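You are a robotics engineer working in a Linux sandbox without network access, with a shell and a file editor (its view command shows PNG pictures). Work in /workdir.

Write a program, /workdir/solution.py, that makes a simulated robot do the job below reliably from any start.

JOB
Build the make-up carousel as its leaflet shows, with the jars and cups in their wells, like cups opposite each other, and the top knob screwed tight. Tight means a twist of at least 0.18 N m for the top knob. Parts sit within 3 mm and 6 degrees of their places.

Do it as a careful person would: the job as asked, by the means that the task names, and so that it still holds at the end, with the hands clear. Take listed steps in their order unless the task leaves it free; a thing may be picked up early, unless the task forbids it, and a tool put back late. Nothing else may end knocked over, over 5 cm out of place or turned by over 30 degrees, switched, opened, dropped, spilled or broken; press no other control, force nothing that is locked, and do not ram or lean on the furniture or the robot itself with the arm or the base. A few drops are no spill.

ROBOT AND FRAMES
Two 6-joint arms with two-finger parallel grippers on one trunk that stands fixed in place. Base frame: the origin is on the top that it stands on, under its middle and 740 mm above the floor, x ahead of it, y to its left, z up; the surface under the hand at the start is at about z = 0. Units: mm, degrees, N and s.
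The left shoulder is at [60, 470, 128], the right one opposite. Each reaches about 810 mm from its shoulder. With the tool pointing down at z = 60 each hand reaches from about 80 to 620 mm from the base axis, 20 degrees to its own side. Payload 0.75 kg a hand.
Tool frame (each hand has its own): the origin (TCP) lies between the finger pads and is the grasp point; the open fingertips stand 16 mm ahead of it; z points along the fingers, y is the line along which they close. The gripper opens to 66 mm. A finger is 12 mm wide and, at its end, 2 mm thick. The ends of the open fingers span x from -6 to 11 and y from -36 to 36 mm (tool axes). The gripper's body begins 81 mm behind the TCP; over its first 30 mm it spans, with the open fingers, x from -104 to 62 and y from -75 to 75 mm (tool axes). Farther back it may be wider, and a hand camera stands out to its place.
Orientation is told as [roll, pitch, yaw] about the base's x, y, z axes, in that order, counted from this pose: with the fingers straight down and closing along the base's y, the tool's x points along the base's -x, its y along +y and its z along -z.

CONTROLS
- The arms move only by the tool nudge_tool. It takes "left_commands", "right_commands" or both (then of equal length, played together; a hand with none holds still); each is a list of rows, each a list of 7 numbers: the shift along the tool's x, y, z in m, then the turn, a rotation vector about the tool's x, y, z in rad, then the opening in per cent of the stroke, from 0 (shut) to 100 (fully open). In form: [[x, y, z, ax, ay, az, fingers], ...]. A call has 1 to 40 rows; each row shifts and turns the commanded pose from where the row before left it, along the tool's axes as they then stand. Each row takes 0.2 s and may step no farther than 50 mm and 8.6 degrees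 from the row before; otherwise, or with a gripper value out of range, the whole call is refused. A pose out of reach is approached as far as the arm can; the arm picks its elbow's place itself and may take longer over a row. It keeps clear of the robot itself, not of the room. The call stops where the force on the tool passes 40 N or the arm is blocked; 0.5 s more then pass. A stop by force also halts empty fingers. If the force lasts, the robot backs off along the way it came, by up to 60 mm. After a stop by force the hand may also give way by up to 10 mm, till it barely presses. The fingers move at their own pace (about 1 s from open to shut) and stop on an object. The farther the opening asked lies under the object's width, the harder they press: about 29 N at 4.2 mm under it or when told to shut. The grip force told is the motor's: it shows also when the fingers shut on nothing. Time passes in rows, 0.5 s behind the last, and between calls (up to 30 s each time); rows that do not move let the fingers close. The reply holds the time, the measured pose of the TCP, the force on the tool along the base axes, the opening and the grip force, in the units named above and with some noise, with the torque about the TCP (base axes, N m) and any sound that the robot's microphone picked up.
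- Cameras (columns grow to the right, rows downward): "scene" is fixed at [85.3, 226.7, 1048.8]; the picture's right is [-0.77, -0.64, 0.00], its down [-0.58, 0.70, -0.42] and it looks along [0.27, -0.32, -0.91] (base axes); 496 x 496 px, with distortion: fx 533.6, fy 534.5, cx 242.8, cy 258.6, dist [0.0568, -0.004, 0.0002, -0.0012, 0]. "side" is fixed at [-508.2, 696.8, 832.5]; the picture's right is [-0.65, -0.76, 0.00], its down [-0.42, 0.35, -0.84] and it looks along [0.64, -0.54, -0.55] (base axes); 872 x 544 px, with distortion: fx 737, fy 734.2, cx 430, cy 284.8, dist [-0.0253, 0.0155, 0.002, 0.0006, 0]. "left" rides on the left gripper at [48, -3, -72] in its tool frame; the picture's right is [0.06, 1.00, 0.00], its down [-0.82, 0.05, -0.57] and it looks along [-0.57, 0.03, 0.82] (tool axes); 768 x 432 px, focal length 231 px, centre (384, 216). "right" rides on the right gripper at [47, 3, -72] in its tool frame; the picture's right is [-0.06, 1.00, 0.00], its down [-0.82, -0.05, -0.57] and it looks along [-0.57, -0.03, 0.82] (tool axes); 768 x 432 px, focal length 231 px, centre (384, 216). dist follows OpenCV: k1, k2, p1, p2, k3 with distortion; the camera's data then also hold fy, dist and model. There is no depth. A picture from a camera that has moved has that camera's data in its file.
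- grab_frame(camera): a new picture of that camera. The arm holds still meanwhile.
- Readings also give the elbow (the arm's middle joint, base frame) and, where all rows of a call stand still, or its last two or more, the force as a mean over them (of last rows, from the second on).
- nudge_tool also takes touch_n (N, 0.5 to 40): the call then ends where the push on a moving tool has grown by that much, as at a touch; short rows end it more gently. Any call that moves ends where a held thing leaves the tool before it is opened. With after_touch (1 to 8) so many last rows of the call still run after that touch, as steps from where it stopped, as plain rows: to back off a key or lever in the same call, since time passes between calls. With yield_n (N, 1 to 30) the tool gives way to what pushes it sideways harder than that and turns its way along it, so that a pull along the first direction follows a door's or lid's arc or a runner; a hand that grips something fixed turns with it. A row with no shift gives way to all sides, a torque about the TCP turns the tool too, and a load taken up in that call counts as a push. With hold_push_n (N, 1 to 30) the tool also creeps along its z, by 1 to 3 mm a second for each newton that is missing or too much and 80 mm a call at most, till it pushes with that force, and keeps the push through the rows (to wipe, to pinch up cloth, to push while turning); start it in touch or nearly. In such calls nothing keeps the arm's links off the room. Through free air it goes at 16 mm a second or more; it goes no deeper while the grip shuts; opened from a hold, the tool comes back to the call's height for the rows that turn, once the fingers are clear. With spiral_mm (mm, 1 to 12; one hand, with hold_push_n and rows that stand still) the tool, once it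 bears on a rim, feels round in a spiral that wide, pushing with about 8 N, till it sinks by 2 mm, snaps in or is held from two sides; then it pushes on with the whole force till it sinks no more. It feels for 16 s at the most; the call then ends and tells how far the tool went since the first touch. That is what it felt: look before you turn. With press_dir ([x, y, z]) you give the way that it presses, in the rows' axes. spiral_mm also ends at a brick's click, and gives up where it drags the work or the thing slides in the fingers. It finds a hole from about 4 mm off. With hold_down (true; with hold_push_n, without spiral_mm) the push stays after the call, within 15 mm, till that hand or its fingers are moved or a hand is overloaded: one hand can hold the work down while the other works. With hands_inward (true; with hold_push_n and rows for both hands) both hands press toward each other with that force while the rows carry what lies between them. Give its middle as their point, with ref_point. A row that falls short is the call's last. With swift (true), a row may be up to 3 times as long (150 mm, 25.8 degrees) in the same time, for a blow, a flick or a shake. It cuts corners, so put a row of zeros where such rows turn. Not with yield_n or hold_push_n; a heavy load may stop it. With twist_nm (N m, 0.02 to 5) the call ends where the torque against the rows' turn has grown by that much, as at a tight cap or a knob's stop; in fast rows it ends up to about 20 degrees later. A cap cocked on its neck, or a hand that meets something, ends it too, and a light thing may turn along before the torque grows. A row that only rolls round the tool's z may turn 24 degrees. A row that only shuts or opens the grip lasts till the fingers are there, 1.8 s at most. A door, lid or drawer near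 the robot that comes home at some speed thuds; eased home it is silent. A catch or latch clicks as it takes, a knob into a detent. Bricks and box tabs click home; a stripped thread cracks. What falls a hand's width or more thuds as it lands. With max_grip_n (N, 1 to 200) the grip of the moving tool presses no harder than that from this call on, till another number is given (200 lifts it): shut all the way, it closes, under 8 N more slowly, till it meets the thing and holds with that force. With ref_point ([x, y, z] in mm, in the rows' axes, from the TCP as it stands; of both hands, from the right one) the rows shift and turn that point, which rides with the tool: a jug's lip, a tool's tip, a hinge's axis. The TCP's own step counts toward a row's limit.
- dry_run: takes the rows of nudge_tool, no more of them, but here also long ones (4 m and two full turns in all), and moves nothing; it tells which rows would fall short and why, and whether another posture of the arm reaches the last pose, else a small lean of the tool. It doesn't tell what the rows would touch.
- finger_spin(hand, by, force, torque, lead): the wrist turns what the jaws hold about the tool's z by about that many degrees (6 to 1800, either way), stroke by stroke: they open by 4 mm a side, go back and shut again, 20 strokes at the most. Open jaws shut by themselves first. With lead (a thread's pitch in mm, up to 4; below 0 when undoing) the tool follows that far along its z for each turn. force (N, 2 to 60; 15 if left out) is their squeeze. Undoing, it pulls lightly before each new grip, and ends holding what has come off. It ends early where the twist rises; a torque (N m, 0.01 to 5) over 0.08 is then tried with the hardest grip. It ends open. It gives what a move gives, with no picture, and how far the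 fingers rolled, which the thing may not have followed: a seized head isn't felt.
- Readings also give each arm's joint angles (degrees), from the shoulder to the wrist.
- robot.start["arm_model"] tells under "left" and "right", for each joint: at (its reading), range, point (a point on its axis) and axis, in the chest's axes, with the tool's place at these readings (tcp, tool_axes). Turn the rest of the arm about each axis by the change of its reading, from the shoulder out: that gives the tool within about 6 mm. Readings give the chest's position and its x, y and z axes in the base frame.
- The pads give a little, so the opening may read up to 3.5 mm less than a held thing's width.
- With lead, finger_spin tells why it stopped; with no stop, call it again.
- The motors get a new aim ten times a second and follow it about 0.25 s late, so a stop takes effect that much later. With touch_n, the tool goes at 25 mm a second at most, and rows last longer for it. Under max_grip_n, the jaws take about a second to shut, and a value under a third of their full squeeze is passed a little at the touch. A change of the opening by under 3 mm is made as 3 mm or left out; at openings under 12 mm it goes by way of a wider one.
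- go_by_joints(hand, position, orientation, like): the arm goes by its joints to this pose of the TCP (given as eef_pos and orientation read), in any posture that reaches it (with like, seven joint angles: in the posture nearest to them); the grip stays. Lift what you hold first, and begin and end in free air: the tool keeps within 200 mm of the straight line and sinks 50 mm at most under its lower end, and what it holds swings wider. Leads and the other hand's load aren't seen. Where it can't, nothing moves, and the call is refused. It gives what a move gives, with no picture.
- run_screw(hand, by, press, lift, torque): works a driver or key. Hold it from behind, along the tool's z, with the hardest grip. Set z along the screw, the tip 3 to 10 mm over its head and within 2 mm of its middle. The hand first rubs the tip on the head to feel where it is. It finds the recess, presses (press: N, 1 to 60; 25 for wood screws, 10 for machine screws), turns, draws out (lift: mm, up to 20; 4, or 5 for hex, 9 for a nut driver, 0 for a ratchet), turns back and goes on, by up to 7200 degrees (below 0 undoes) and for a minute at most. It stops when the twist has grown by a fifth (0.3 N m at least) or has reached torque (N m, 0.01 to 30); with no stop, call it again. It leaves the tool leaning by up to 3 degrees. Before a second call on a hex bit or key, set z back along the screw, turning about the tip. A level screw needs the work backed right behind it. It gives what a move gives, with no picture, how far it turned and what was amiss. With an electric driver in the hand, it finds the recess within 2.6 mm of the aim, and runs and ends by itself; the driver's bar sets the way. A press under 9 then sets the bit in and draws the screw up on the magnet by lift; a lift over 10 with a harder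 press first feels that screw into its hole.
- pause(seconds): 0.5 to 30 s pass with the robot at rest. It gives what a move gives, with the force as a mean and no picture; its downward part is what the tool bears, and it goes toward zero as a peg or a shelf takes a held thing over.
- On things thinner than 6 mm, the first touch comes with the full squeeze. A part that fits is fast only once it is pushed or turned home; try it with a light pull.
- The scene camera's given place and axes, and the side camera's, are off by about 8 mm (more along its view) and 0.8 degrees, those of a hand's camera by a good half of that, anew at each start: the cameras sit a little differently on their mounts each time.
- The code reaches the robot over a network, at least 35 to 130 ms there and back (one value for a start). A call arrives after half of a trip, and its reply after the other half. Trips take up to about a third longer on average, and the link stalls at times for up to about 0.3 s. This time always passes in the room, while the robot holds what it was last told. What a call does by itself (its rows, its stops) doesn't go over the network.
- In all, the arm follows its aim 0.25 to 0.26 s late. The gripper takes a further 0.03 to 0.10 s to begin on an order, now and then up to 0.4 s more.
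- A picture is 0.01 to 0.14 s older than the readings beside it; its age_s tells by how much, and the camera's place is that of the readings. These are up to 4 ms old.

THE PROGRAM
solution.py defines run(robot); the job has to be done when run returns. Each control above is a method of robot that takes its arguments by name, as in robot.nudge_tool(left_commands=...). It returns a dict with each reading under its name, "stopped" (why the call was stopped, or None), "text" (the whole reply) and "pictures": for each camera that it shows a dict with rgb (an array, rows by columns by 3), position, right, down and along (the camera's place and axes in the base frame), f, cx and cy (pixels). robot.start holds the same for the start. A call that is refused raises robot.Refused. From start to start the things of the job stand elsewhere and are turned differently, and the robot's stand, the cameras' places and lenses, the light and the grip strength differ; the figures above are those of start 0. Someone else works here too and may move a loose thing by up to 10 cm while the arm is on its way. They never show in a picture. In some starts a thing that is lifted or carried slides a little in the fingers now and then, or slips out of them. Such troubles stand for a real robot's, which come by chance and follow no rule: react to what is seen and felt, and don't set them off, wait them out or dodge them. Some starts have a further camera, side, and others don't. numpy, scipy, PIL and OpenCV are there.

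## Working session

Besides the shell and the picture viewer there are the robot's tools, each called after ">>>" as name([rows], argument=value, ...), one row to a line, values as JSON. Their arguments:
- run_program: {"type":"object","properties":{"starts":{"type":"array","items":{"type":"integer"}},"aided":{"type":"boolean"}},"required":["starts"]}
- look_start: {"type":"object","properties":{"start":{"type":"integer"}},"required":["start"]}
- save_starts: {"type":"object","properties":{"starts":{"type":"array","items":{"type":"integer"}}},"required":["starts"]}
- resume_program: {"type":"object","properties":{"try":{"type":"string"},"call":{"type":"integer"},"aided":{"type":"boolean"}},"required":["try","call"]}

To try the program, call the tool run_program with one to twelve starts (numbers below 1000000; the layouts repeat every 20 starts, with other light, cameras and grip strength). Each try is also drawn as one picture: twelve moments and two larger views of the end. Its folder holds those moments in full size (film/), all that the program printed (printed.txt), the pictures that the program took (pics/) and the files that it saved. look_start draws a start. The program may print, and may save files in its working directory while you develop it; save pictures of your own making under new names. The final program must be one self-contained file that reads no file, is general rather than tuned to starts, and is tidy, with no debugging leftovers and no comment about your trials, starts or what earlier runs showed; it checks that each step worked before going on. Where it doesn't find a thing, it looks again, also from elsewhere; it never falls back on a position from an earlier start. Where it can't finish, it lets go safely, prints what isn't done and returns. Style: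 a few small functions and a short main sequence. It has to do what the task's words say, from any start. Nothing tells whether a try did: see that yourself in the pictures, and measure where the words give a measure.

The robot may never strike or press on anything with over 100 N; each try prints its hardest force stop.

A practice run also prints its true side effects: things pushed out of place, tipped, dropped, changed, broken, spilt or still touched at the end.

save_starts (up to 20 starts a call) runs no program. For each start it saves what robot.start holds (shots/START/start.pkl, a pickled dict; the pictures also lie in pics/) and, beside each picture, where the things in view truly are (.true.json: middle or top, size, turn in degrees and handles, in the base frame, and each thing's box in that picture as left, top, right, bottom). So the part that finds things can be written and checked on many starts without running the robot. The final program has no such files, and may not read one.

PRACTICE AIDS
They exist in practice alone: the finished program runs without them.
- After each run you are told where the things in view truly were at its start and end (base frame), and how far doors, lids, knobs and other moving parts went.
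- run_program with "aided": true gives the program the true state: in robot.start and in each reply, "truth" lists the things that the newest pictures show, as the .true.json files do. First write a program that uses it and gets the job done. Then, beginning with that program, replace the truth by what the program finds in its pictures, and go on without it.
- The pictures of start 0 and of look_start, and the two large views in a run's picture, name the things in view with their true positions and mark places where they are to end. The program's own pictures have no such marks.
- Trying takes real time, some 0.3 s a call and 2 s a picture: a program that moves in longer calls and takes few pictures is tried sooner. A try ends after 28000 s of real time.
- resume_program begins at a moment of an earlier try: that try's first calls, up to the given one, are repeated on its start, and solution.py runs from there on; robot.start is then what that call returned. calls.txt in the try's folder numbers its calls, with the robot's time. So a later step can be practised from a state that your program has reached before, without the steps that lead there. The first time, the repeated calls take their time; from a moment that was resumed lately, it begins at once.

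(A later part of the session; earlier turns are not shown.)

```bash
cd /workdir/dev; cat src/i_job.py
```

```text
# ---------------------------------------------------------------- the steps of the leaflet

SITE = (160, 3)         # where both arms reach all round the carousel
PRESS = 3               # a part is aimed this much under its seat
SNUG, TIGHT = 1.2, 2.2  # degrees by which the wrist trails its command at twists of 0.12 and 0.3 N m


def heights(*values):
    return [frame((0, 0, value)) for value in values]


def around(radius, first, count):
    return [spin(first + 360 / count * i) @ frame((radius, 0, 4)) for i in range(count)]


def descent(entry, end=-PRESS):
    """The way onto the post or into a well that begins this high over the seat."""
    return heights(entry + 5, max(entry - 11, end), end)


# A divider goes in outer end first; the ring slides the last of its way, as the post meets the hand; the knob gets a first turn.
SLOTTING = [frame((0, 0, up), (0, pitch, 0)) for up, pitch in ((29, 14), (17, 14), (11, 9), (4, 3), (-PRESS, 0))]
STROKE = [spin(0), spin(-85), spin(-170)]
# The parts in their order, their seats on the uppermost disc so far, and the way into a seat.
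LEAFLET = [(RING, heights(14), descent(152, 64)),
           (LARGE, heights(24), descent(142, 0)),
           (DIVIDER, around(49.7, 0, 4), SLOTTING),
           (JAR, around(56, 45, 4), descent(5.4)),
           (SLEEVE, heights(62), descent(80)),
           (SMALL, heights(78), descent(64)),
           (TALL, around(43, 45, 2), descent(6.3)),
           (LOW, around(43, 135, 2), descent(6.3)),
           (COLLAR, heights(42), descent(22)),
           (KNOB, heights(58), heights(11) + [raised(turn, -PRESS) for turn in STROKE])]


def loose_one(bench, part):
    """The nearest such part; after failures, one of the others."""
    things = sorted((thing for thing in bench.loose if thing.part is part), key=lambda thing: norm(thing.pose[:2, 3] - SITE))
    if not things:
        raise Trouble(f'no {part.name} is to be seen')
    return things[bench.failures // 2 % len(things)]


def haul(foot, places, arm, grasp):
    """The foot's pose on the first of the places to which the arm can bring it."""
    q = arm.solve(foot.pose @ grasp)
    least = q[1] if arm.torques(q, FOOT.weight)[1] > STRENGTH else BACKMOST
    swing = bearing(foot.pose[:3, 0]) - bearing(foot.pose[:3, 3] - arm.pivots[0])
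    for place, turn in itertools.product(places, (0, 40, -40, 80, -80)):
        goal = frame(place, (0, 0, swing + turn + bearing(place - arm.pivots[0])))
        if (posture := arm.solve(goal @ grasp)) is not None and posture[1] >= least:
            return goal
    return foot.pose


def stand_foot(bench):
    """Takes the foot as near as an arm can to a place with room for the whole carousel; once it is there, books it."""
    bench.loose, bench.built = bench.loose + bench.built[:1], []
    foot = loose_one(bench, FOOT)
    bench.site = min(bench.spots(FOOT, LARGE.radius + 5, foot)[0], key=lambda place: norm(place[:2] - SITE))
    if norm(bench.site - foot.pose[:3, 3]) < 15:
        bench.built.append(Thing(FOOT, upright(foot.pose, bench.site[2])))
        return bench.loose.remove(foot)
    places = sorted(bench.spots(FOOT, FOOT.radius + 10, foot)[0], key=lambda place: norm(place - bench.site))[:150]
    plans = [(score, arm, grasp, haul(foot, places, arm, grasp)) for score, arm, grasp in takes(bench, foot, (0, 12, 24))]
    plan = best((score - norm(goal[:3, 3] - bench.site) / 4, arm, grasp, goal) for score, arm, grasp, goal in plans)
    if plan is None:
        raise Trouble('no hand can get at the foot')
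    _, arm, grasp, goal = plan
    hover(bench, arm, foot, grasp)
    pick(bench, arm, foot, grasp)
    set_down(bench, arm, goal)


def turning(bench, thing, grasp, turns):
    """The best arm and grasp to take a built thing through these turns, after their score."""
    obstacles, opening = bench.obstacles(thing), thing.part.width + 12
    tools = [[thing.pose @ turn @ spin(start) @ grasp for turn in turns] for start in range(0, 360, 10)]
    plan = best((ease(arm, way + [raised(way[-1], APPROACH)], opening, obstacles), arm, inv(thing.pose) @ way[0])
                for arm in bench.arms for way in tools)
    if plan is None:
        raise Trouble(f'no hand can turn the {thing.part.name}')
    return plan


def turn_tier(bench, angle):
    tier = bench.base
    _, arm, grasp = turning(bench, tier, *tier.part.grasps([0]), [spin(0), spin(angle / 2), spin(angle)])
    arm.opening = tier.part.width + 14
    bench.reach(arm, raised(tier.pose @ grasp, 100))
    if not bench.sight_base(arm.look()):
        raise Trouble('the carousel is no longer there')
    arm.move(raised(tier.pose @ grasp, 25), 20)
    arm.settle(raised(tier.pose @ grasp, 15), 1)
    arm.move(tier.pose @ grasp, 5)
    arm.grip(0)
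    bench.shift(tier.pose @ spin(angle), bench.upper())
    arm.move(tier.pose @ grasp)
    arm.grip(tier.part.width + 12)
    arm.move(raised(arm.pose, 100), 15)
    if not bench.sight_base(arm.look()):
        raise Trouble('the tier did not turn as meant')


def plan_seating(bench, thing, seats, way):
    """The best plan to bring the thing into one of the seats; the large tier is turned if that brings a seat to hand."""
    ways, base, plans = takes(bench, thing, thing.part.leans), bench.base.pose, []
    for angle in (0, 45, -45, 90, -90) if ways and thing.part in (DIVIDER, JAR) else [0]:
        bench.shift(base @ spin(angle), bench.upper())
        plan = transfer(ways, thing.part, [[bench.base.pose @ seat @ step for step in way] for seat in seats], bench.obstacles(thing))
        bench.shift(base, bench.upper())
        plans.append(plan and (plan[0] - 4 * (angle != 0), angle, *plan[1:]))
        if plan and plan[0] > ways[0][0] - 5:
            break
    return best(plans)


def insert(bench, arm, seat, way, turn):
    """Takes the held part along the way into its seat; where it is held up, it is lifted and tried a little aside."""
    def tool(step):
        return bench.base.pose @ seat @ step @ spin(turn) @ inv(arm.held)

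    def lower(steps):
        for step in steps:
            arm.move(tool(step), 3 if norm(gap(tool(step), arm.pose)[:3]) < 25 else 7)
            if gap(arm.pose, tool(step))[2] > 7:
                break
        return gap(arm.pose, tool(steps[-1]))[2] < PRESS + min(way[0][2, 3] / 3.4, 9)

    bench.reach(arm, tool(frame((6 * (arm.part is DIVIDER), 0, 7)) @ way[0]))       # a divider comes down well off the hub
    for aside in (0, 0), (0, 0), (1.5, 0), (-1.5, 0), (0, 1.5), (0, -1.5):
        if not bench.sight_base(sight_held(arm)) and not isinstance(arm.part, Disc):
            raise Trouble('the carousel is no longer there')
        steps = [frame((*aside, 0)) @ step for step in way]
        arm.settle(tool(steps[0]), .5)
        if lower(steps[1:]):
            return
        arm.move(raised(tool(steps[0]), 7), 6)
    raise Trouble(f'the {arm.part.name} does not go into its place')


def book(bench, thing, seats):
    """Books the thing as built in if it is in one of the seats; tells whether it is."""
    for seat in seats:
        miss = gap(thing.pose, bench.base.pose @ seat)
        if norm(miss[:2]) < 3 and miss[2] + tilt(thing.pose) / 3.5 < 3:
            bench.built.append(Thing(thing.part, upright(thing.pose, thing.pose[2, 3] - miss[2])))
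            return True
    return False


def check_seat(bench, arm, part, seat):
    """Looks from several sides whether the part is in its seat, and books it as built in or as loose."""
    views, spread = [arm.look()], [2, 2, 1.5, 3, 3, 4]
    if not isinstance(part, Disc):
        bench.sight_base(views[0])
    goal = bench.base.pose @ seat
    for turn in 35, -70:
        arm.move(raised(nudged(arm.pose, turn * YAW), max(0, 170 - arm.pose[2, 3])))
        views.append(arm.look())
        fit = best_fit(views, part, goal, spread)
        if fit.support > SURE and book(bench, Thing(part, fit.pose), [seat]):
            return
    perches = [goal @ frame((0, 0, up), (0, pitch, 0)) for up in range(0, 21, 5) for pitch in range(-30, 31, 10)]
    fit = likeliest([best_fit(views, part, perch, spread) for perch in perches], goal)
    if fit.support < .5:
        raise Trouble(f'the {part.name} is not in its place')
    bench.loose.append(Thing(part, fit.pose))


def build_in(bench, part, seats, way):
    """Fetches one such part and puts it into a free one of the seats, or does what has to come before that."""
    def off_axis(thing):
        return norm(thing.surface()[:, :2] - bench.base.pose[:2, 3], axis=1).min()

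    seats = [seat for seat in seats if all(norm((bench.base.pose @ seat - thing.pose)[:3, 3]) > 6 for thing in bench.built)]
    thing = loose_one(bench, part)
    if book(bench, thing, seats):
        return bench.loose.remove(thing)
    for other in bench.loose:
        if part is LARGE and other is not thing and off_axis(other) < part.radius + 2:
            return rearrange(bench, other)
    plan = plan_seating(bench, thing, seats, way)
    if plan is None or plan[0] < -25:
        return rearrange(bench, thing)
    _, angle, arm, grasp, number, turn = plan
    if angle:
        turn_tier(bench, angle)
    if isinstance(part, Disc) and off_axis(thing) > 30:
        bench.reach(arm, bench.base.pose @ seats[number] @ way[0] @ spin(turn) @ grasp)
        if not bench.sight_base(arm.look()):
            raise Trouble('the carousel is no longer there')
    if hover(bench, arm, thing, grasp):
        pick(bench, arm, thing, grasp)
        insert(bench, arm, seats[number], way, turn)
        release(arm, max(55, (way[0] - way[-1])[2, 3] + 10))
        check_seat(bench, arm, part, seats[number])


def advance(bench, count):
    """Works on till the build has that many parts. A foot that has been pushed aside is brought back while it is light."""
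    for _ in range(12):
        if not bench.built or len(bench.built) < 3 and norm(bench.built[0].pose[:3, 3] - bench.site) > 25:
            stand_foot(bench)
        else:
            build_in(bench, *next(step for step in LEAFLET if lacks(bench.built, step[0])))
        if len(bench.built) >= count:
            return
    raise Trouble('the build does not get on')


def stroke(arm, tool, press):
    """Grips the knob, turns it clockwise while bearing down so that the foot stays, and lets go.
    Gives the most by which the wrist trailed, a measure of the twist."""
    arm.settle(tool, 1)
    arm.synchronise(arm.aim)
    arm.grip(0)
    if not arm.grips(KNOB.width):
        raise Trouble('the fingers did not get the top knob')
    q, width, arm.press = arm.q, arm.width, press
    roll = np.eye(6)[5] * -np.sign(arm.chain(q)[1][5, 5])
    command, turned, end, most = arm.slack(q)[0], 0, 165, 0
    while turned < end and most < TIGHT and arm.width > width - 1.4:        # weak fingers skid off a tight knob
        angles = turned + (np.array([5, 10, 15]) if most < .8 else np.array([4]))
        arm.play([command + roll * angle for angle in (*angles, angles[-1], angles[-1])])
        turned = angles[-1]
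        most = max(most, turned + (command - arm.q) @ roll)
        if most > SNUG:
            end = min(end, turned + 60)
    arm.press = 0
    arm.play([arm.slack(np.where(roll, arm.q, q))[0]] * 3)
    arm.grip(KNOB.width + 10)
    return most


def sight_knob(bench, arm):
    """Measures the knob's pose anew; the carousel, which each stroke drags a little, goes with it."""
    *others, knob = bench.built
    before = knob.pose
    if not sight(arm.look(), knob):
        raise Trouble('the top knob is not on the post')
    bench.shift(frame((*(knob.pose - before)[:2, 3], 0)) @ bench.base.pose, others)
    return knob.pose


def tighten(bench):
    """Screws the knob down stroke by stroke, till it sits on the collar and bears the twist."""
    knob, hard = bench.built[-1], []
    _, arm, grasp = turning(bench, knob, pointing((0, 0, 20), 0), STROKE)
    arm.opening = KNOB.width + 10
    bench.reach(arm, raised(knob.pose @ grasp, APPROACH))
    bench.sight_base(arm.look())
    for _ in range(24):
        lag = stroke(arm, sight_knob(bench, arm) @ grasp, 7 + 2 * len(hard))
        if lag > SNUG:
            hard.append(lag)
            arm.move(raised(arm.pose, APPROACH), 15)
        if lag >= TIGHT or len(hard) > 2:
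            break
    if max(hard, default=0) < .8 * TIGHT or (sight_knob(bench, arm) - bench.base.pose)[2, 3] > 53.5:
        raise Trouble('the top knob is not tight')


# ---------------------------------------------------------------- the job

def let_go(bench):
    """Puts down whatever is held, and takes both hands clear."""
    for arm in bench.arms:
        arm.press = 0
        arm.synchronise()
        if arm.part and arm.grips():
            plan = onto_table(bench, Thing(arm.part, arm.source), [(0, arm, inv(arm.held))])
            set_down(bench, arm, plan[2] if plan else arm.source)
        if arm.opening == 0:
            arm.grip(arm.width + 12)
            arm.hold(None)
    for arm in sorted(bench.arms, key=lambda arm: abs(arm.pose[1, 3])):
        bench.park(arm)


def persist(bench, step, *details):
    """Does a step; when it fails, clears the hands, looks the table over and tries it another way."""
    for bench.failures in range(8):
        try:
            if bench.failures or len(bench.loose + bench.built) < COUNT:
                let_go(bench)
                survey(bench, np.roll([0, 45, -45], bench.failures // 2))
            step(bench, *details)
            for arm in bench.arms:
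                arm.shunned.clear()
            return
        except Trouble as trouble:
            print(f'Trouble: {trouble}.')
            for arm in bench.arms:
                arm.shunned.append(arm.pose)
    raise Trouble


def run(robot):
    bench = Bench(robot)
    try:
        for count in range(COUNT):
            persist(bench, advance, count + 1)
        persist(bench, tighten)
        print('The carousel is built and its knob is tight.')
    except Trouble:
        print('Not done:', *(f'{part.name},' for part in PARTS if lacks(bench.built, part)), 'tightening the knob.')
    for _ in range(3):
        with contextlib.suppress(Trouble):
            return let_go(bench)
```

```bash
cd /workdir/dev; cat src/a_geom.py src/b_arm.py
```

```text
"""Builds the make-up carousel with two arms and their hand cameras. Units: mm, degrees, N."""
import contextlib
import functools
import itertools
import warnings

import cv2
import numpy as np
from scipy.ndimage import maximum_filter, maximum_filter1d, uniform_filter
from scipy.signal import fftconvolve
from scipy.spatial import KDTree, distance_matrix
from scipy.spatial.transform import Rotation

inv, norm = np.linalg.inv, np.linalg.norm
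X, Y, _, ROLL, PITCH, YAW = np.eye(6)      # steps of a pose


class Trouble(Exception):
    """A step did not work out."""


# ---------------------------------------------------------------- poses (4 x 4 matrices)

def frame(place=(0, 0, 0), turn=(0, 0, 0), axes=None):
    """A pose at a place, turned by a rotation vector or so as to have the given axes."""
    pose = np.eye(4)
    turn = np.radians(np.array(turn, float)) if axes is None else Rotation.from_matrix(np.transpose(axes)).as_rotvec()
    pose[:3, :3], pose[:3, 3] = cv2.Rodrigues(turn)[0], place
    return pose


def spin(angle):
    return frame(turn=(0, 0, angle))


def raised(pose, height):
    return frame((0, 0, height)) @ pose


def nudged(pose, step):
    """The pose shifted and turned about its own origin, along the base's axes."""
    return frame(pose[:3, 3] + step[:3], step[3:]) @ frame(-pose[:3, 3]) @ pose


def gap(goal, pose):
    """The step that nudges the pose onto the goal."""
    turn = Rotation.from_matrix(goal[:3, :3] @ pose[:3, :3].T).as_rotvec(degrees=True)
    return np.r_[goal[:3, 3] - pose[:3, 3], turn]


def carried(pose, points):
    return np.asarray(points, float) @ pose[:3, :3].T + pose[:3, 3]


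def bearing(vector):
    return np.degrees(np.arctan2(vector[1], vector[0]))


def wrapped(angle, period=360):
    return (angle + period / 2) % period - period / 2


def tilt(pose):
    return np.degrees(np.arccos(np.clip(pose[2, 2], -1, 1)))


DOWN = frame(turn=(0, 180, 0))


def pointing(place, yaw, lean=0):
    """A tool pose: its camera looks toward the bearing yaw, and the fingers lean that way."""
    return frame(place, (0, 0, yaw)) @ frame(turn=(0, -lean, 0)) @ DOWN



# ---------------------------------------------------------------- an arm

JOINTS = [0, 1, 3, 4, 5, 6]
STIFFNESS = np.radians([43, 265, 227, 78, 37, 10])      # N m a degree
FRICTION = np.array([.1, .15, .38, .15, .18, .16])      # degrees by which an unloaded joint trails
STRENGTH = 8        # N m; the shoulder cannot rise under more
BACKMOST = -26      # the shoulder's least angle: the elbow stays over the robot's own stand, off any wall
# What is learnt of an arm: joint offsets (6), the pose of its base (6) and that of its camera (6).
ERROR_SPREAD = np.array([1, .6, .6, 2.5, 2.5, 2.5, 4, 4, 2, .4, .4, .1, 4, 4, 8, .4, .4, .4])


class Arm:
    def __init__(self, robot, side):
        self.robot, self.side = robot, side
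        start, model = robot.start, robot.start['arm_model'][side]
        chest = frame(start['chest position'], axes=start['chest axes'])
        self.zero = np.array(model['at'])[JOINTS]
        self.limits = np.array(model['range'])[JOINTS].T + [[4], [-4]]
        self.limits[1, 4] -= 9      # a wrist bent to its limit is not where it reads
        self.pivots = carried(chest, np.array(model['point'])[JOINTS])
        self.axes = np.array(model['axis'])[JOINTS] @ chest[:3, :3].T
        self.axes /= norm(self.axes, axis=1, keepdims=True)
        self.tool = chest @ frame(model['tcp'], axes=model['tool_axes'])
        self.errors, self.bias, self.opening = np.zeros(len(ERROR_SPREAD)), np.zeros(6), 66
        self.white = np.zeros(2)        # its camera's colour cast
        self.press = 0                  # the force with which it is to bear down
        self.shunned = []               # poses at which the present step has failed
        self.read(start)
        self.hold(None)
        self.mount = inv(self.reading) @ camera_pose(start['pictures'][side])
        self.synchronise()

    def chain(self, q):
        """The tool's pose, its Jacobian (per degree) and the joints' places at these joint angles."""
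        pose, axes, pivots = np.eye(4), np.zeros((6, 3)), np.zeros((6, 3))
        for j, angle in enumerate(q - self.zero):
            axes[j], pivots[j] = pose[:3, :3] @ self.axes[j], carried(pose, self.pivots[j])
            link = frame(turn=self.axes[j] * angle)
            link[:3, 3] = self.pivots[j] - link[:3, :3] @ self.pivots[j]
            pose = pose @ link
        pose = pose @ self.tool
        return pose, np.vstack([np.radians(np.cross(axes, pose[:3, 3] - pivots).T), axes.T]), pivots

    def true_pose(self, q, errors=None):
        """Where the tool really is when the motors read q."""
        errors = self.errors if errors is None else errors
        return frame(self.pivots[0] + errors[6:9], errors[9:12]) @ frame(-self.pivots[0]) @ self.chain(q + errors[:6])[0]

    def camera(self, q, errors=None):
        errors = self.errors if errors is None else errors
        return self.true_pose(q, errors) @ self.mount @ frame(errors[12:15], errors[15:])

    def nearest(self, goal, q=None):
        """The joint angles that bring the tool nearest to the goal; its place counts before its direction."""
        if q is None:
            waist = bearing(goal[:3, 3] - self.pivots[0]) - bearing(self.pivots[4] - self.pivots[0])
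            q = np.array([self.zero[0] + wrapped(waist) * self.axes[0, 2], 10, 70, 0, 90, 0])
            pose, jacobian, _ = self.chain(q)
            q[5] = gap(goal, pose)[3:] @ jacobian[3:, 5]
        weight = np.array([1, 1, 1, .4, .4, .4])
        for _ in range(15):
            error, jacobian = gap(goal, self.true_pose(q)) * weight, self.chain(q)[1] * weight[:, None]
            for _ in range(2):
                step = np.linalg.solve(jacobian.T @ jacobian + .002 * np.eye(6), jacobian.T @ error)
                jacobian *= (q != np.where(step > 0, self.limits[1], self.limits[0]))
            if abs(step).max() < .005:
                break
            q = np.clip(q + step * min(1, 25 / abs(step).max()), *self.limits)
        return q

    def solve(self, goal, q=None):
        """The joint angles that put the tool at the goal, or None."""
        q = self.nearest(goal, q)
        return q if norm(gap(goal, self.true_pose(q))) < .3 else None

    def order(self, control, **details):
        try:
            self.read(control(**details))
        except self.robot.Refused as refusal:
            raise Trouble(f'the {self.side} arm refused: {refusal}') from None

    def read(self, reply):
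        self.reply, self.width = reply, reply[self.side + '_grip_width']
        turn = Rotation.from_euler('xyz', reply[self.side + '_orientation'], degrees=True)
        self.reading = frame(reply[self.side + '_eef_pos'], turn.as_rotvec(degrees=True)) @ DOWN
        coarse = np.array(reply[self.side + '_joint angles'])[JOINTS]
        pose, jacobian, _ = self.chain(coarse)
        self.q = coarse + np.linalg.lstsq(jacobian, gap(self.reading, pose), rcond=.005)[0]

    @property
    def pose(self):
        return self.true_pose(self.q)

    def hold(self, thing, grasp=None):
        """Notes the part in the hand, its pose in the tool's frame and where it came from.
        Stretched out under a heavy one, the shoulder is too weak to rise, so it is not asked to."""
        self.part, self.held, self.source = (thing.part, inv(self.pose) @ thing.pose, thing.pose) if thing else (None,) * 3
        self.limits[0, 1] = BACKMOST
        if thing:
            self.held[1, 3] -= carried(self.held @ grasp, PAD)[1]     # the fingers centre it
            if self.torques(self.q, self.part.weight)[1] > STRENGTH:
                self.limits[0, 1] = self.q[1]

    def torques(self, q, load):
        """What the joints bear in this posture, with this load on the tool."""
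        pose, jacobian, pivots = self.chain(q)
        tcp, shoulder, elbow, wrist = pose[:3, 3], pivots[1], pivots[2], pivots[4]
        sink = np.c_[jacobian[4], -jacobian[3], np.zeros(6)] / 1000
        weights = (8, (shoulder + elbow) / 2, 1), (5.5, (elbow + wrist) / 2, 2), (6.2, .55 * wrist + .45 * tcp, 5), (load, tcp, 5)
        return sum(weight * ((at - pivots) * sink).sum(1) * (np.arange(6) <= last) for weight, at, last in weights)

    def slack(self, q):
        """The command that holds the joints at q, and how far it may stray before they move."""
        sag = self.torques(q, (self.part.weight if self.part else 0) - self.press) / STIFFNESS
        return q - sag - self.bias, FRICTION + abs(sag) * [0, .5, 0, 0, 0, 0]

    def synchronise(self, aim=None):
        """Makes the commanded pose a known one: at the start, after a stop, and when many rows have added up."""
        self.aim = self.chain(self.slack(self.q)[0])[0] if aim is None else aim
        angles = Rotation.from_matrix((self.aim @ DOWN)[:3, :3]).as_euler('xyz', degrees=True)
        self.order(self.robot.go_by_joints, hand=self.side, position=self.aim[:3, 3].tolist(), orientation=angles.tolist(),
                   like=self.reply[self.side + '_joint angles'])

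    def play(self, commands, **options):
        """Sends joint commands, one a row."""
        rows = []
        for q in commands:
            aim = self.chain(q)[0]
            step = gap(inv(self.aim) @ aim, np.eye(4))
            rows.append([*(step[:3] / 1000).tolist(), *np.radians(step[3:]).tolist(), float(min(self.opening / .66, 100))])
            self.aim = aim
        for first in range(0, len(rows), 40):
            self.order(self.robot.nudge_tool, **{self.side + '_commands': rows[first:first + 40]}, **options)
            if self.reply['stopped']:
                reason = self.reply['stopped']
                self.synchronise()
                raise Trouble(f'the {self.side} arm was stopped: {reason}')

    def line(self, goal, pace):
        """Postures, a pace apart, that take the tool in a straight line to the goal."""
        end, origin = self.nearest(goal), self.pose[:3, 3]
        count = int(max(norm(goal[:3, 3] - origin) / pace, abs(end - self.q).max() / 8)) + 1
        postures = []
        for share in np.arange(1, count + 1) / count:
            blend = self.q + share * (end - self.q)
            way = self.true_pose(blend)
            way[:3, 3] = origin + share * (goal[:3, 3] - origin)
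            postures.append(self.nearest(way, blend))
        return postures

    def follow(self, postures, dwell=3):
        """Goes through the postures, leading each joint by its friction."""
        commands = []
        for first, last in zip([self.q] + postures, postures):
            step = gap(self.chain(last)[0], self.chain(first)[0])
            count = int(max(norm(step[:3]) / 33, norm(step[3:]) / 6, abs(last - first).max() / 9)) + 1
            for q in np.linspace(first, last, count + 1)[1:]:
                middle, band = self.slack(q)
                commands.append(middle + band * np.clip((last - first) / .1, -1, 1))
        self.play(commands + commands[-1:] * dwell + [middle])

    def move(self, goal, pace=30):
        self.follow(self.line(goal, pace))

    def arrive(self, goal):
        """Ends a free move at the goal, and learns from it how far the joints rest off their aim."""
        self.synchronise(self.aim)
        self.move(goal, 20)
        if norm(gap(goal, self.pose)[:3]) > 25:
            raise Trouble(f'the {self.side} arm does not get where it is sent')
        self.bias += .25 * np.clip(self.q - self.nearest(goal), -.4, .4)

    def settle(self, goal, within):
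        """Goes to the goal, then shakes waist and wrist free of their friction till the load is right over its place."""
        self.move(goal, 6)
        point, free = self.held if self.part else frame(PAD), [0, 4]
        aim, trim = self.nearest(goal), 0
        for attempt in range(6):
            miss = (goal @ point - self.pose @ point)[:2, 3]
            if norm(miss) < within:
                break
            levers = [(self.true_pose(self.q + change) @ point - self.pose @ point)[:2, 3] for change in np.eye(6)[free]]
            step = np.linalg.solve(np.transpose(levers), miss)
            trim += .35 * step * (attempt > 0)
            aim[free] = self.q[free] + step + trim
            middle, band = self.slack(aim)
            swing = np.zeros(6)
            swing[free] = band[free] * np.sign(step)
            self.play([middle + swing * size for size in (4, -3.2, 2.5, -2, 1.6, -1.3, 1, 0)])

    def grip(self, opening, force=200):
        """Sets the fingers to an opening in mm, pressing no harder than the force."""
        self.opening = opening
        self.play([self.slack(self.q)[0]] * 7, max_grip_n=force)

    def grips(self, width=None):
        """Whether the fingers are shut on a thing of that width, or on the held one."""
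        width = width or self.part.span(inv(self.held))
        return max(width - 4, 1.2) < self.width < width + 2.5

    def look(self):
        return View(self, self.robot.grab_frame(camera=self.side)['pictures'][self.side])
```

```bash
cd /workdir/dev; cat src/e_plan.py src/g_bench.py
```

```text
# ---------------------------------------------------------------- keeping clear of things

# Boxes round the hand, as x, y and z ranges; the fingers' y counts from their pads.
FINGER_BOXES = np.array([[(-8 + end / 4, 14 - end / 4), (0, np.interp(end, [-50, -20, 0, 16], [25, 17, 9, 2])), (end, start)]
                         for start, end in itertools.pairwise([16, 10, 4, -2, -9, -17, -27, -45, -81])])
BODY_BOXES = np.array([[(-37, 30), (-77, 77), (-110, -81)], [(25, 63), (-12, 12), (-95, -72)],
                       [(-116, -37), (-23, 23), (-142, -95)], [(-40, 40), (-40, 40), (-225, -110)]], float)
CRUISE = 45     # the small parts that lie about are no higher


def clearance(tool, opening, obstacles):
    """How far the hand keeps from the obstacles' points; the table counts for all but the fingertips."""
    fingers = FINGER_BOXES + np.array([0, opening / 2, 0])[:, None]
    boxes = np.concatenate([fingers, fingers * [[1], [-1], [1]], BODY_BOXES])
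    middle, half = boxes.mean(2), abs(np.diff(boxes)[..., 0]) / 2
    lowest = (carried(tool, middle)[:, 2] - half @ abs(tool[2, :3]))[middle[:, 2] < 0]
    local = carried(inv(tool), obstacles)
    local = local[(abs(local - [-25, 0, -105]) < [120, 107, 150]).all(1)]
    distance = (abs(local[:, None] - middle) - half).max(2)
    return min(distance.min(initial=30), lowest.min() - MAT + 4)


def headroom(arm, tool, obstacles):
    """How far the hand and what it holds keep from the obstacles and from the table."""
    room = min(tool[2, 3] - 16 - CRUISE, clearance(tool, arm.width if arm.part else 66, obstacles))
    if arm.part:
        pose = tool @ arm.held
        x, y, z = carried(inv(pose), obstacles).T
        distance = np.max([np.hypot(x, y) - arm.part.radius, -z, z - arm.part.height], 0)
        room = min(room, distance.min(), carried(pose, arm.part.surface())[:, 2].min() - CRUISE)
    return room


def safe_height(arm, q, obstacles):
    """The height to which the tool has to rise from this posture to travel freely."""
    pose, rooms = arm.true_pose(q), []
    while not rooms or rooms[-1] < 20 and pose[2, 3] + 10 * len(rooms) < 330:
        q = arm.nearest(raised(pose, 10 * len(rooms)), q)
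        rooms.append(headroom(arm, arm.true_pose(q), obstacles))
    return pose[2, 3] + 10 * np.argmax(np.array(rooms) > max(rooms) - 4)


def travel(arm, goal, obstacles):
    """Takes the tool to the goal: up, over whatever is in the way, and down."""
    postures = [arm.q] + arm.line(raised(goal, 10), 28)
    poses = [arm.true_pose(q) for q in postures]
    heights = maximum_filter1d([safe_height(arm, q, obstacles) for q in postures], 3)
    heights = np.minimum(np.maximum.accumulate(heights), np.maximum.accumulate(heights[::-1])[::-1])
    lifts = heights - [pose[2, 3] for pose in poses]
    way = [(0, lift) for lift in np.arange(25, lifts[0], 25)] + list(enumerate(lifts))
    arm.follow([arm.nearest(raised(poses[i], lift), postures[i]) for i, lift in way], dwell=0)
    arm.arrive(goal)


def ease(arm, tools, opening, obstacles):
    """A score for working the tool through these poses; 0 is ideal."""
    if tilt(tools[0] @ DOWN) > 62 or abs(tools[0][2, 1]) > .72:
        return -np.inf
    postures, room = [None], 12
    for tool in tools:
        room = min(room, clearance(tool, opening, obstacles))
        postures.append(arm.solve(tool, postures[-1]) if room > 1 else None)
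        if postures[-1] is None:
            return -np.inf
    q = np.array(postures[1:])
    forearm = np.linspace(*arm.chain(q[0])[2][[2, 4]], 8)
    if distance_matrix(forearm, obstacles).min() < 60:
        return -np.inf
    strain = np.maximum(0, [q[:, 4].max() - 108, 30 - q[:, 4].min(), (48 - q[:, 2].min()) * .7, (q[:, 2].max() - 140) * 4,
                            abs(q[:, 3]).max() - 40, abs(q[:, 5]).max() - 150])
    failures = sum(norm(step[:3]) < 50 and norm(step[3:]) < 20 for step in (gap(tools[0], pose) for pose in arm.shunned))
    return 40 / 12 - 40 / room - strain.sum() / 2 - abs(q[0, 5]) / 200 - 30 * abs(tools[0][2, 1]) - 8 * failures


def best(options):
    """Of options that begin with their score, the best; None if none is possible."""
    return max((option for option in options if option and option[0] > -np.inf), key=lambda option: option[0], default=None)


def block(low, high, step=12):
    """Points on the top and the sides of a box."""
    axes = [np.linspace(a, b, int((b - a) / step) + 2) for a, b in zip(low, high)]
    points = np.array(list(itertools.product(*axes)))
    return points[np.isclose(points, low)[:, :2].any(1) | np.isclose(points, high).any(1)]


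# ---------------------------------------------------------------- the bench

SIDES = {'left': 1, 'right': -1}
HIGH = 215      # at this height the fingers pass over the whole carousel
ROBOT = np.vstack([arc(55 if z < 60 else 35, z, 0, (min(0, 130 - z) / 3, 0), 24) for z in range(10, 500, 20)] +
                  [arc(110 if z < 20 else 90, z, 0, (60, y), 48) for z in range(10, 170, 16) for y in (470, -470)])[:, :3]


def fixtures(mat):
    """Points to keep off: the robot's own feet, the leaflet behind the mat and the box to its left."""
    (_, right), (back, left) = mat
    leaflet = [(back + 2 + z / 2, y, z) for z in range(0, 290, 15) for y in np.arange(right + 130, left - 130, 15)]
    return np.vstack([ROBOT, leaflet, block((200, left + 22, 0), (550, left + 200, 90))])


class Bench:
    """The arms, and what they know of the table: its mat and fixtures, the loose parts and those built in."""

    def __init__(self, robot):
        self.arms = [Arm(robot, side) for side in SIDES]
        self.mat, self.fixtures, self.loose, self.built = None, ROBOT, [], []
        self.site = None        # where the foot is to stand
        self.failures = 0       # of the present step

    @property
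    def base(self):
        """The uppermost disc of the build."""
        return [thing for thing in self.built if isinstance(thing.part, Disc)][-1]

    def obstacles(self, but=None):
        return np.vstack([self.fixtures] + [thing.surface() for thing in self.loose + self.built if thing is not but])

    def shift(self, pose, things):
        """Notes that the base, and these things with it, have gone to this pose."""
        change = pose @ inv(self.base.pose)
        for thing in things:
            thing.pose = change @ thing.pose

    def upper(self):
        """The base and what stands on it."""
        return self.built[self.built.index(self.base):]

    def fit_base(self, views, guess):
        """Fits the base near the guess, leaving out what its load hides."""
        base, *load = self.upper()
        for view, thing in itertools.product(views, load):
            view.cover(carried(guess @ inv(base.pose), thing.surface()))
        fit = best_fit(views, base.part, guess, [4, 4, .6, .3, .3, 5], (5 * X, 5 * Y, 8 * YAW))
        for view in views:
            view.place()
        return fit

    def accept(self, fit):
        """Takes the build's place from a fit of its base; tells whether the fit is good enough for that."""
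        if good := fit.support > .38 and fit.seen > .15:
            self.shift(upright(fit.pose, self.base.pose[2, 3]), self.built)
        return good

    def sight_base(self, view):
        return self.accept(self.fit_base([view], self.base.pose))

    def seek_base(self, views):
        """Measures the build's place anew when it may have been pushed or turned."""
        part, pose, fits = self.base.part, self.base.pose, []
        field = edge_field(plan_view(views, pose[2, 3] + 12))
        places = [pose[:2, 3]] + [place for _, place in matches(field, arc(part.radius, 0, 0, count=90), .25)]
        for place, turn in itertools.product(places, range(-32, 33, 16)):
            guess = nudged(pose, np.r_[place - pose[:2, 3], 0, 0, 0, turn])
            if norm(place - pose[:2, 3]) < 120 and (near := views_of(part.patch(guess)[0], views)):
                fits.append(self.fit_base(near, guess))
        if fits := [fit for fit in fits if fit.support > SURE]:
            self.accept(max(fits, key=lambda fit: fit.support))

    def park(self, arm):
        home = pointing((310, 380 * SIDES[arm.side], HIGH + 20), 0)
        if norm(gap(home, arm.pose)) > 25:
            travel(arm, home, self.obstacles())

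    def reach(self, arm, tool):
        """Takes the tool to this pose, with the other arm out of the way."""
        self.park(self.arms[arm is self.arms[0]])
        travel(arm, tool, self.obstacles())

    def spots(self, part, room, but=None):
        """Places where the part stands level with this much room round its middle, and how much they have."""
        low, high = self.mat
        places = TABLE[::3, ::3].reshape(-1, 2)
        places = places[(places > [120, low[1]]).all(1) & (places < high).all(1)]
        space = KDTree(self.obstacles(but)[:, :2]).query(places)[0]
        level = abs(np.maximum(low - places, places - high).max(1)) > part.radius + 8
        places, space = places[level & (space > room)], space[level & (space > room)]
        return np.c_[places, floor_at(self.mat, places)], space


def tour(bench, arm, tools):
    """Pictures from these poses, high over the table."""
    arm.opening = 66
    bench.reach(arm, tools[0])
    views = [arm.look()]
    for tool in tools[1:]:
        arm.move(tool)
        views.append(arm.look())
    return views


def lookouts(arm, yaw):
    places = (175, 310), (150, 110), (135, -10), (280, 110), (410, 110), (410, 340), (280, 340)
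    return [pointing((x, y * SIDES[arm.side], HIGH), yaw) for x, y in places]


def all_round(arm, point):
    """Tool poses, all unlike, from which the camera sees the point."""
    tools = []
    for yaw, lean, roll, height in ((-135, 0, 10, 0), (-80, 20, -15, 0), (-25, -10, 15, 30), (25, 25, -15, 0),
                                    (80, 0, 15, 30), (135, 12, -10, 0)):
        tool = pointing((0, 0, HIGH + height), bearing(point - arm.pivots[0]) + yaw, lean) @ frame(turn=(roll, 0, 0))
        camera = tool @ arm.mount
        ray = camera[:3, :3] @ [0, -.45, 1]
        tool[:2, 3] = (point - camera[:3, 3] - ray * (point[2] - camera[2, 3]) / ray[2])[:2]
        tools.append(tool)
    return tools


def tiers_in(views):
    return [fit for view in views for part in (LARGE, SMALL) if (fit := sight_tier(view, part))]


def learn(bench, views):
    """Learns from the tiers how arms and cameras really sit, then where the mat, the leaflet and the box are."""
    sightings = tiers_in(views)
    for arm in bench.arms:
        seen = [fit.pose[:3, 3] for fit in sightings if fit.view.arm is arm]
        if not seen:
            raise Trouble(f'the {arm.side} camera finds no tier')
        around = tour(bench, arm, all_round(arm, min(seen, key=lambda place: norm(place - arm.pivots[0]))))
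        sightings += tiers_in(around)
        views += around
    tiers, _ = calibrate(bench.arms, sightings)
    for view in views:
        view.place()
    fits = [best_fit([view], part, pose, [8, 8, 2, .7, .7, 2], (6 * X, 6 * Y, 12 * Y)) for view in views for part, pose in tiers.items()]
    sightings = [fit for fit in fits if fit.support > .6 and fit.seen > .45]
    if any(sum(fit.view.arm is arm for fit in sightings) < 4 for arm in bench.arms) or calibrate(bench.arms, sightings)[1] > 1.5:
        raise Trouble('the pictures of the tiers do not agree')
    for arm in bench.arms:
        arm.white += np.median(np.vstack([fit.view.tints(fit.part.patch(fit.pose)[0])
                                          for fit in sightings if fit.view.arm is arm]), 0)
    for view in views:
        view.place()
    bench.mat = find_mat(views)
    bench.fixtures = fixtures(bench.mat)


def survey(bench, yaws):
    """Finds where all parts are; while some are missing, it looks again with the cameras turned."""
    found = bench.built
    for yaw in yaws:
        views = [view for arm in bench.arms for view in tour(bench, arm, lookouts(arm, yaw))]
        if bench.mat is None:
            learn(bench, views)
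        if bench.built:
            bench.seek_base(views)
        found = locate(views, bench.mat, bench.fixtures, found)
        bench.loose = found[len(bench.built):]
        if len(found) == COUNT:
            break
```

```bash
cd /workdir/dev; cat src/f_find.py src/c_wparts.py
```

```text
# ---------------------------------------------------------------- finding the parts

CELL = 3
MAT_SIZE = np.array([279, 837])
SURE = .6       # the share of an outline that has to lie on edges
TABLE = np.stack(np.meshgrid(np.arange(0., 570, CELL), np.arange(-600., 600, CELL), indexing='ij'), -1)


def plan_view(views, height):
    """The table as from straight above, at this height: in each cell the median log colour that the views show."""
    points, layers = np.dstack([TABLE, height + 0 * TABLE[..., 0]]), []
    for view in views:
        pixels, rays = view.project(points), view.pose[:3, 3] - points
        shown = view.shows(pixels) & (rays[..., 2] > .55 * norm(rays, axis=2))
        shade = np.log(view.sample(pixels, method=cv2.INTER_LINEAR) + 5) - np.insert(view.arm.white, 1, 0)
        layers.append(np.where(shown[..., None], shade, np.nan).astype(np.float32))
    with warnings.catch_warnings(action='ignore'):
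        return np.nanmedian(layers, 0)


def edge_field(plan):
    """The plan's edges as complex numbers of twice their angle, near 1 in size where an edge is clear."""
    down, across = np.gradient(plan, axis=(0, 1))
    field = np.nan_to_num(((across - 1j * down) ** 2).mean(2))
    return field / (abs(field) + .002)


def from_above(part, stance):
    """The points and directions of the part's outline, as from high above."""
    outline = part.outline(carried(inv(stance), (1, 0, 900)))
    outline = np.c_[carried(stance, outline[:, :3]), outline[:, 3:6] @ stance[:3, :3].T]
    return outline[abs(outline[:, 5]) < .7]


def matches(field, outline, least):
    """The places on the table where the outline fits the edges, each after its score."""
    cells = np.round(outline[:, :2] / CELL).astype(int)
    size = abs(cells).max()
    kernel = np.zeros((2 * size + 1, 2 * size + 1), complex)
    np.add.at(kernel, tuple((size - cells).T), np.exp(-2j * np.arctan2(outline[:, 4], outline[:, 3])))
    score = fftconvolve(field, kernel / len(cells), 'same').real
    return [(score[i, j], TABLE[i, j]) for i, j in np.argwhere((score == maximum_filter(score, 7)) & (score > least))]


def sight_tier(view, part):
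    """Searches one picture, whose camera need not be known well, for a tier. Gives its fit or None."""
    field, fits = edge_field(cv2.GaussianBlur(plan_view([view], 20), (5, 5), 1.2)), []
    rim = np.vstack([arc(part.radius * size, 0, 0, count=90) for size in (.96, 1, 1.04)])
    for _, place in sorted(matches(field, rim, .25), key=lambda match: -match[0])[:3]:
        spread = [15, 15, 15, 3, 3, 8]
        rough = [Fit([view], part, frame((*place, MAT), (0, 0, turn)), spread, (8, 6, 4, 3)) for turn in range(0, 90, 15)]
        fits.append(Fit([view], part, max(rough, key=lambda fit: fit.support).pose, spread, (4, 3, 2, 1.5)))
    return max((fit for fit in fits if fit.support > .6 and fit.seen > .6), key=lambda fit: fit.support, default=None)


def find_mat(views):
    """The mat's corners with the lowest and the highest x and y."""
    plan = plan_view(views, MAT)
    bluish = np.nan_to_num(np.sign(plan[..., 2] - plan[..., 0] + .1))
    share = uniform_filter(bluish, MAT_SIZE // CELL, mode='constant')
    middle = TABLE[np.unravel_index(share.argmax(), share.shape)]
    return middle - MAT_SIZE / 2, middle + MAT_SIZE / 2


def floor_at(mat, places):
    return MAT * ((places > mat[0]) & (places < mat[1])).all(-1)


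def views_of(points, views):
    """Those views of one arm that show the points best."""
    views = sorted((view for view in views if view.shows(view.project(points)).mean() > .8),
                   key=lambda view: norm(view.pose[:3, 3] - points[0]))
    return [view for view in views if view.arm is views[0].arm][:4]


def examine(views, part, guess):
    """Fits the part near the guess. Gives the fit, or None if it is not there."""
    patch, tint = part.patch(guess)
    views = views_of(patch, views)
    if not views or norm(np.median(np.vstack([view.tints(patch) for view in views]), 0) - tint) > .22:
        return None
    spread = [4, 4, 4] + ([1, 1, 5] if tilt(guess) % 180 < 1 and not isinstance(part, Disc) else [8, 8, 8])
    if Fit(views, part, guess, spread, (5, 3, 1.5)).support < SURE / 2:
        return None
    fit = best_fit(views, part, guess, spread)
    for _ in range(2 * int(3 < tilt(fit.pose) < 177)):
        fit = best_fit(views, part, fit.pose, spread, (6 * ROLL, 6 * PITCH))
    singles = [Fit([view], part, fit.pose, [1] * 6, (2, 1.5)) for view in views]
    fit.support, fit.evidence = np.mean([single.support for single in singles]), sum(single.evidence for single in singles)
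    return fit if fit.support > SURE else None


def guesses(plan_at, mat, part, fallen):
    """Poses in which the part's outline and tint suit the plans, the best first. If fallen, it may lie on other things."""
    @functools.cache
    def field_at(height):
        plan = plan_at(height)
        tints = plan[..., ::2] - plan[..., 1:2]
        return edge_field(plan) * maximum_filter(np.minimum(*(norm(tints - tint, axis=2) for tint in (part.tint, part.underside))) < .25, 5)

    poses = []
    for stance, lift in itertools.product(part.stances(fallen), range(0, 165 if fallen else 1, 12)):
        outline = from_above(part, stance)
        field = field_at(lift + 6 * round(np.median(outline[:, 2]) / 6))
        poses += [(score, frame((*place, floor_at(mat, place) + lift)) @ stance) for score, place in matches(field, outline, .25)]
    return [pose for _, pose in sorted(poses, key=lambda entry: -entry[0])]


def locate(views, mat, fixtures, found):
    """Adds to the things found those parts that they lack: first the ones that stand on the table, then the fallen ones."""
    found, barred = list(found), KDTree(fixtures[:, :2])
    plan_at = functools.cache(lambda height: plan_view(views, floor_at(mat, TABLE) + height))

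    def possible(pose):
        """Whether the place is vacant, and something is there to rest on."""
        point = Thing(part, pose).middle()
        near = [thing for thing in found if norm((thing.middle() - point)[:2]) < thing.part.radius + part.radius]
        pile = max([MAT] + [thing.middle()[2] + thing.part.height / 2 for thing in near])
        discs = [thing for thing in near if isinstance(thing.part, Disc)]
        return (point[2] - part.height / 2 < pile + 30 and barred.query(point[:2])[0] > 10 and
                all(norm(thing.middle() - point) > 20 for thing in near if thing not in discs) and
                all(norm((disc.pose - pose)[:3, 3]) > (9 if fallen else disc.part.radius) for disc in discs))

    for fallen, part in itertools.product((False, True), PARTS):
        poses = itertools.islice(filter(possible, guesses(plan_at, mat, part, fallen) if lacks(found, part) else []), 900 if fallen else 300)
        for fit in sorted(filter(None, (examine(views, part, pose) for pose in poses)), key=lambda fit: -fit.evidence):
            if lacks(found, part) and possible(fit.pose) and fit.evidence > 40 * fallen:
                floor = part.stances(False)[0][2, 3]
                floor += MAT * (fit.pose[2, 3] - floor > MAT / 2)
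                found.append(Thing(part, fit.pose if fallen or tilt(fit.pose) > 3 else upright(fit.pose, floor)))
    return found

# ---------------------------------------------------------------- the parts (origin: middle of the underside)

WHITE, GREY, BROWN, BRASS = (0, 0), (0, .06), (.27, -.24), (.15, -.35)
PINK, TEAL, PURPLE = (.35, .12), (-.53, .03), (.23, .44)
LEANS = (0, -12, 12, -24, 24)
PAD = np.array([3, 0, 9])       # the point between the fingertips that meets a part's axis
CORNER = np.array([9, 0, 16])   # the fingertips' corner on the camera's side


def arc(radius, height, sign, centre=(0, 0), count=40, middle=0, half=np.pi):
    """Outline rows: point, tangent and contrast (1: brighter outside, -1: brighter inside, 0: either)."""
    angle = middle + half * ((np.arange(count) + .5) / count * 2 - 1)
    cos, sin, one = np.cos(angle), np.sin(angle), np.ones(count)
    return np.c_[centre[0] + radius * cos, centre[1] + radius * sin, height * one, -sin, cos, 0 * one, sign * one]


def segment(first, last, count, kind=0):
    first, last = np.array(first, float), np.array(last, float)
    share = (np.arange(count)[:, None] + .5) / count
    return np.c_[first + share * (last - first), np.tile((last - first) / norm(last - first), (count, 1)), np.full(count, kind)]


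class Part:
    """A round part. It is taken across its width, at the height grip, with the fingers at one of the leans."""
    spins = turns = range(0, 360, 20)       # the turns that make no difference to the hand, and to the part's seat

    def __init__(self, name, count, tint, radius, height, grip, bands=(), circles=(), leans=LEANS, squeeze=200, weight=.2,
                 sunk=0, underside=None, mouth=None):
        self.name, self.count, self.tint, self.underside = name, count, tint, underside or tint
        self.radius, self.height, self.width, self.grip = radius, height, 2 * radius, grip
        self.bands, self.circles = bands, list(circles)     # heights of the edges round its side; edges on its top
        self.sunk = sunk                                    # how much of it a well or a slot hides
        self.mouth = mouth                                  # of an opening in one end: height, a radius in it and one on its rim
        self.leans, self.squeeze, self.weight = leans, squeeze, weight

    def grasps(self, leans):
        """Poses of the tool in the part's frame."""
        heights = [self.grip + min(abs(lean), 24) / 12 if abs(lean) <= 90 else self.height - self.grip for lean in leans]
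        return [pointing((0, 0, height), 0, lean) @ frame(-PAD) for height, lean in zip(heights, leans)]

    def span(self, grasp):
        return self.width

    def outline(self, eye):
        """The edges that show from the eye, a point in the part's own frame."""
        toward = np.arctan2(eye[1], eye[0])
        half = np.arccos(min(1, self.radius / norm(eye[:2])))
        low, high = self.bands[0], self.bands[-1]
        edges = self.circles * int(eye[2] > self.height)
        for height in self.bands:
            if height == high < eye[2] or height == low > eye[2]:
                edges.append(arc(self.radius, height, 0, count=48))
            elif half > .5:
                edges.append(arc(self.radius, height, 0, count=16, middle=toward, half=half))
        if half > .5:
            for x, y in arc(self.radius, 0, 0, count=2, middle=toward, half=2 * half)[:, :2]:
                edges.append(segment((x, y, low), (x, y, high), int((high - low) / 3)))
        return np.vstack(edges or [arc(self.radius, high, 0)])

    def surface(self):
        return np.vstack([arc(self.radius, z, 0, count=16)[:, :3] for z in np.linspace(0, self.height, 4)])

    def patch(self, pose):
        """Points that show its colour from any side, and that tint."""
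        height, tint = (self.height - 3, self.tint) if tilt(pose) < 135 else (3, self.underside)
        return carried(pose, arc(.65 * self.radius, height, 0, count=12)[:, :3]), tint

    def resting(self, turn, yaw=0):
        """Its pose when it is tipped by that turn and rests on the origin."""
        pose = spin(yaw) @ frame(turn=turn) @ frame((0, 0, -self.height / 2))
        return raised(pose, -carried(pose, self.surface())[:, 2].min())

    def stances(self, fallen):
        """Poses in which it may rest on the origin: upright; if fallen, also askew, on its side or upside down."""
        askew = [self.resting((0, 18, 0), yaw) for yaw in range(0, 360, 90)]
        lying = [self.resting((0, 90, 0), yaw) for yaw in range(0, 360, 15) if self.height > self.radius]
        return [np.eye(4)] + (askew + lying + [self.resting((0, 180, 0))] * (self.height > 20)) * fallen


class Disc(Part):
    """A wide, white part with a stem in its middle, by which it is taken."""

    def __init__(self, name, radius, height, stem, grip, circles, weight):
        super().__init__(name, 1, WHITE, radius, height, grip, circles=circles, leans=[0], weight=weight)
        self.width = 2 * stem
        if len(circles) > 1:
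            self.turns = range(0, 360, 90)

    def outline(self, eye):
        sides = arc(self.width / 2, 0, 0, count=2, middle=np.arctan2(eye[1], eye[0]))[:, :2]
        post = [segment((x, y, 26), (x, y, 140), 24) for x, y in sides if self.height > 140]
        return np.vstack(self.circles + post)

    def patch(self, pose):
        return carried(pose, arc(.65 * self.radius, 6, 0, count=12)[:, :3]), self.tint

    def stances(self, fallen):
        tips = [(0, 0, 0)] + [(8, 0, 0), (-8, 0, 0), (0, 8, 0), (0, -8, 0)] * fallen
        return [self.resting(tip, yaw) for tip in tips for yaw in range(0, 90 if len(self.circles) > 1 else 1, 10)]

    def surface(self):
        stem = [arc(self.width / 2, z, 0, count=6)[:, :3] for z in np.linspace(self.height, 20, self.height // 8)]
        return np.vstack(stem + [arc(self.radius, z, 0, count=48)[:, :3] for z in (0, self.circles[0][0, 2])])


class Divider(Part):
    """A plate. It is taken by its faces; lying flat, by its long edges with a corner of the fingertips."""
    spins = turns = (0, 180)

    def __init__(self):
        super().__init__('divider', 4, PINK, 35.7, 40, 31, leans=(-10, 0, 10, 20), sunk=14)
        self.width = 4

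    def grasps(self, leans):
        faces = [frame((10, 0, self.grip), (0, lean, 0)) @ pointing((0, 0, 0), yaw) @ frame(-PAD) for yaw in (0, 180) for lean in leans]
        edges = [spin(yaw) @ pointing((x, 0, -1), 0, lean) @ frame(-CORNER)
                 for yaw in (0, 180) for x, lean in ((-16, 35), (-16, 45), (0, 45))]
        return faces + [inv(self.resting((90, 0, 0))) @ grasp for grasp in edges if max(leans) > 90]

    def span(self, grasp):
        return self.height if abs(grasp[2, 1]) > .7 else self.width

    def outline(self, eye):
        centre, half = np.array([0, 0, self.height / 2]), np.array([self.radius, self.width / 2, self.height / 2])
        near, facing = half * np.where(eye < centre, -1, 1), abs(eye - centre) > half + (6.3, 13, 6)
        edges = []
        for along, count in enumerate((20, 3 if facing[1] else 10, 15)):
            for signs in itertools.product((1, -1), repeat=2):
                faces = (np.insert(signs, along, 0) > 0) & facing
                if faces.any():
                    tip = along == 1 and faces.sum() == 1       # the corners are bevelled
                    ends = [centre + near * np.insert(signs, along, end) * (1, 1, 1 - .05 * tip) for end in (1, -1)]
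                    edges.append(segment(*ends, count, TINT * tip))
        return np.vstack(edges or [segment(centre + near, centre - near, 10)])

    def patch(self, pose):
        return carried(pose, segment((-30, 0, 22), (30, 0, 22), 12)[:, :3]), self.tint

    def stances(self, fallen):
        yaws = range(0, 180, 10)
        if not fallen:
            return [raised(spin(yaw), 3) for yaw in yaws]
        turns = [(0, pitch, 0) for pitch in (-25, 25, 90)] + [(roll, 0, 0) for roll in range(-60, 91, 30)]
        return [self.resting(turn, yaw) for turn in turns for yaw in yaws]

    def surface(self):
        return np.array(list(itertools.product(np.linspace(-1, 1, 9) * self.radius, (-2, 2), (0, 20, 40))))


def tier(name, radius, height, rim, hub, pitch, well, well_top):
    circles = [arc(radius, rim, -1, count=160), arc(radius - 3.2, rim, 1, count=100),
               arc(hub, height, -1, count=36), arc(4.5, height, 1, count=24)]
    for centre in arc(pitch, 0, 0, count=4)[:, :2]:
        circles += [arc(well, well_top, 1, centre, 32), arc(well + 3, well_top, -1, centre, 32)]
    return Disc(name, radius, height, hub, height - 6, circles, radius / 70)


FOOT = Disc('foot', 70, 166, 4, 120, [arc(70, 11.3, -1, count=160)], 6)
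LARGE = tier('large tier', 90, 62, 18.1, 13, 56, 17.1, 9.4)
SMALL = tier('small tier', 68, 42, 11.1, 11, 43, 17.4, 10.3)
RING = Part('bearing ring', 1, GREY, 24, 10, 8.5, (0, 10), [arc(5.3, 10, 0, count=16)])
SLEEVE = Part('spacer sleeve', 1, PINK, 12.5, 16, 10, (0, 16), [arc(4.5, 14.5, 0, count=16)])
COLLAR = Part('collar', 1, BRASS, 12, 9, 8.5, (0, 9), [arc(4.5, 8, 0, count=16)])
KNOB = Part('top knob', 1, BRASS, 15, 24.3, 15, (7, 20.8), [arc(12, 24.3, 0)], leans=[0], mouth=(0, 3.5, 6))
JAR = Part('powder jar', 4, GREY, 16.4, 29, 22, (2, 20, 28.8), squeeze=20, sunk=7, underside=BROWN)
TALL = Part('tall cup', 2, TEAL, 17, 38, 26, (1.5, 38), [arc(15, 38, 0)], squeeze=15, sunk=7, mouth=(38, 12.5, 16))
LOW = Part('low cup', 2, PURPLE, 17, 26, 19, (1.5, 26), [arc(15, 26, 0)], squeeze=15, sunk=7, mouth=(26, 12.5, 16))
DIVIDER = Divider()
PARTS = (LARGE, SMALL, FOOT, DIVIDER, RING, TALL, LOW, JAR, KNOB, SLEEVE, COLLAR)
COUNT = sum(part.count for part in PARTS)


class Thing:
    def __init__(self, part, pose):
        self.part, self.pose = part, pose

    def surface(self):
        return carried(self.pose, self.part.surface())

    def middle(self):
        return carried(self.pose, (0, 0, self.part.height / 2))


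def lacks(things, part):
    return sum(thing.part is part for thing in things) < part.count
```

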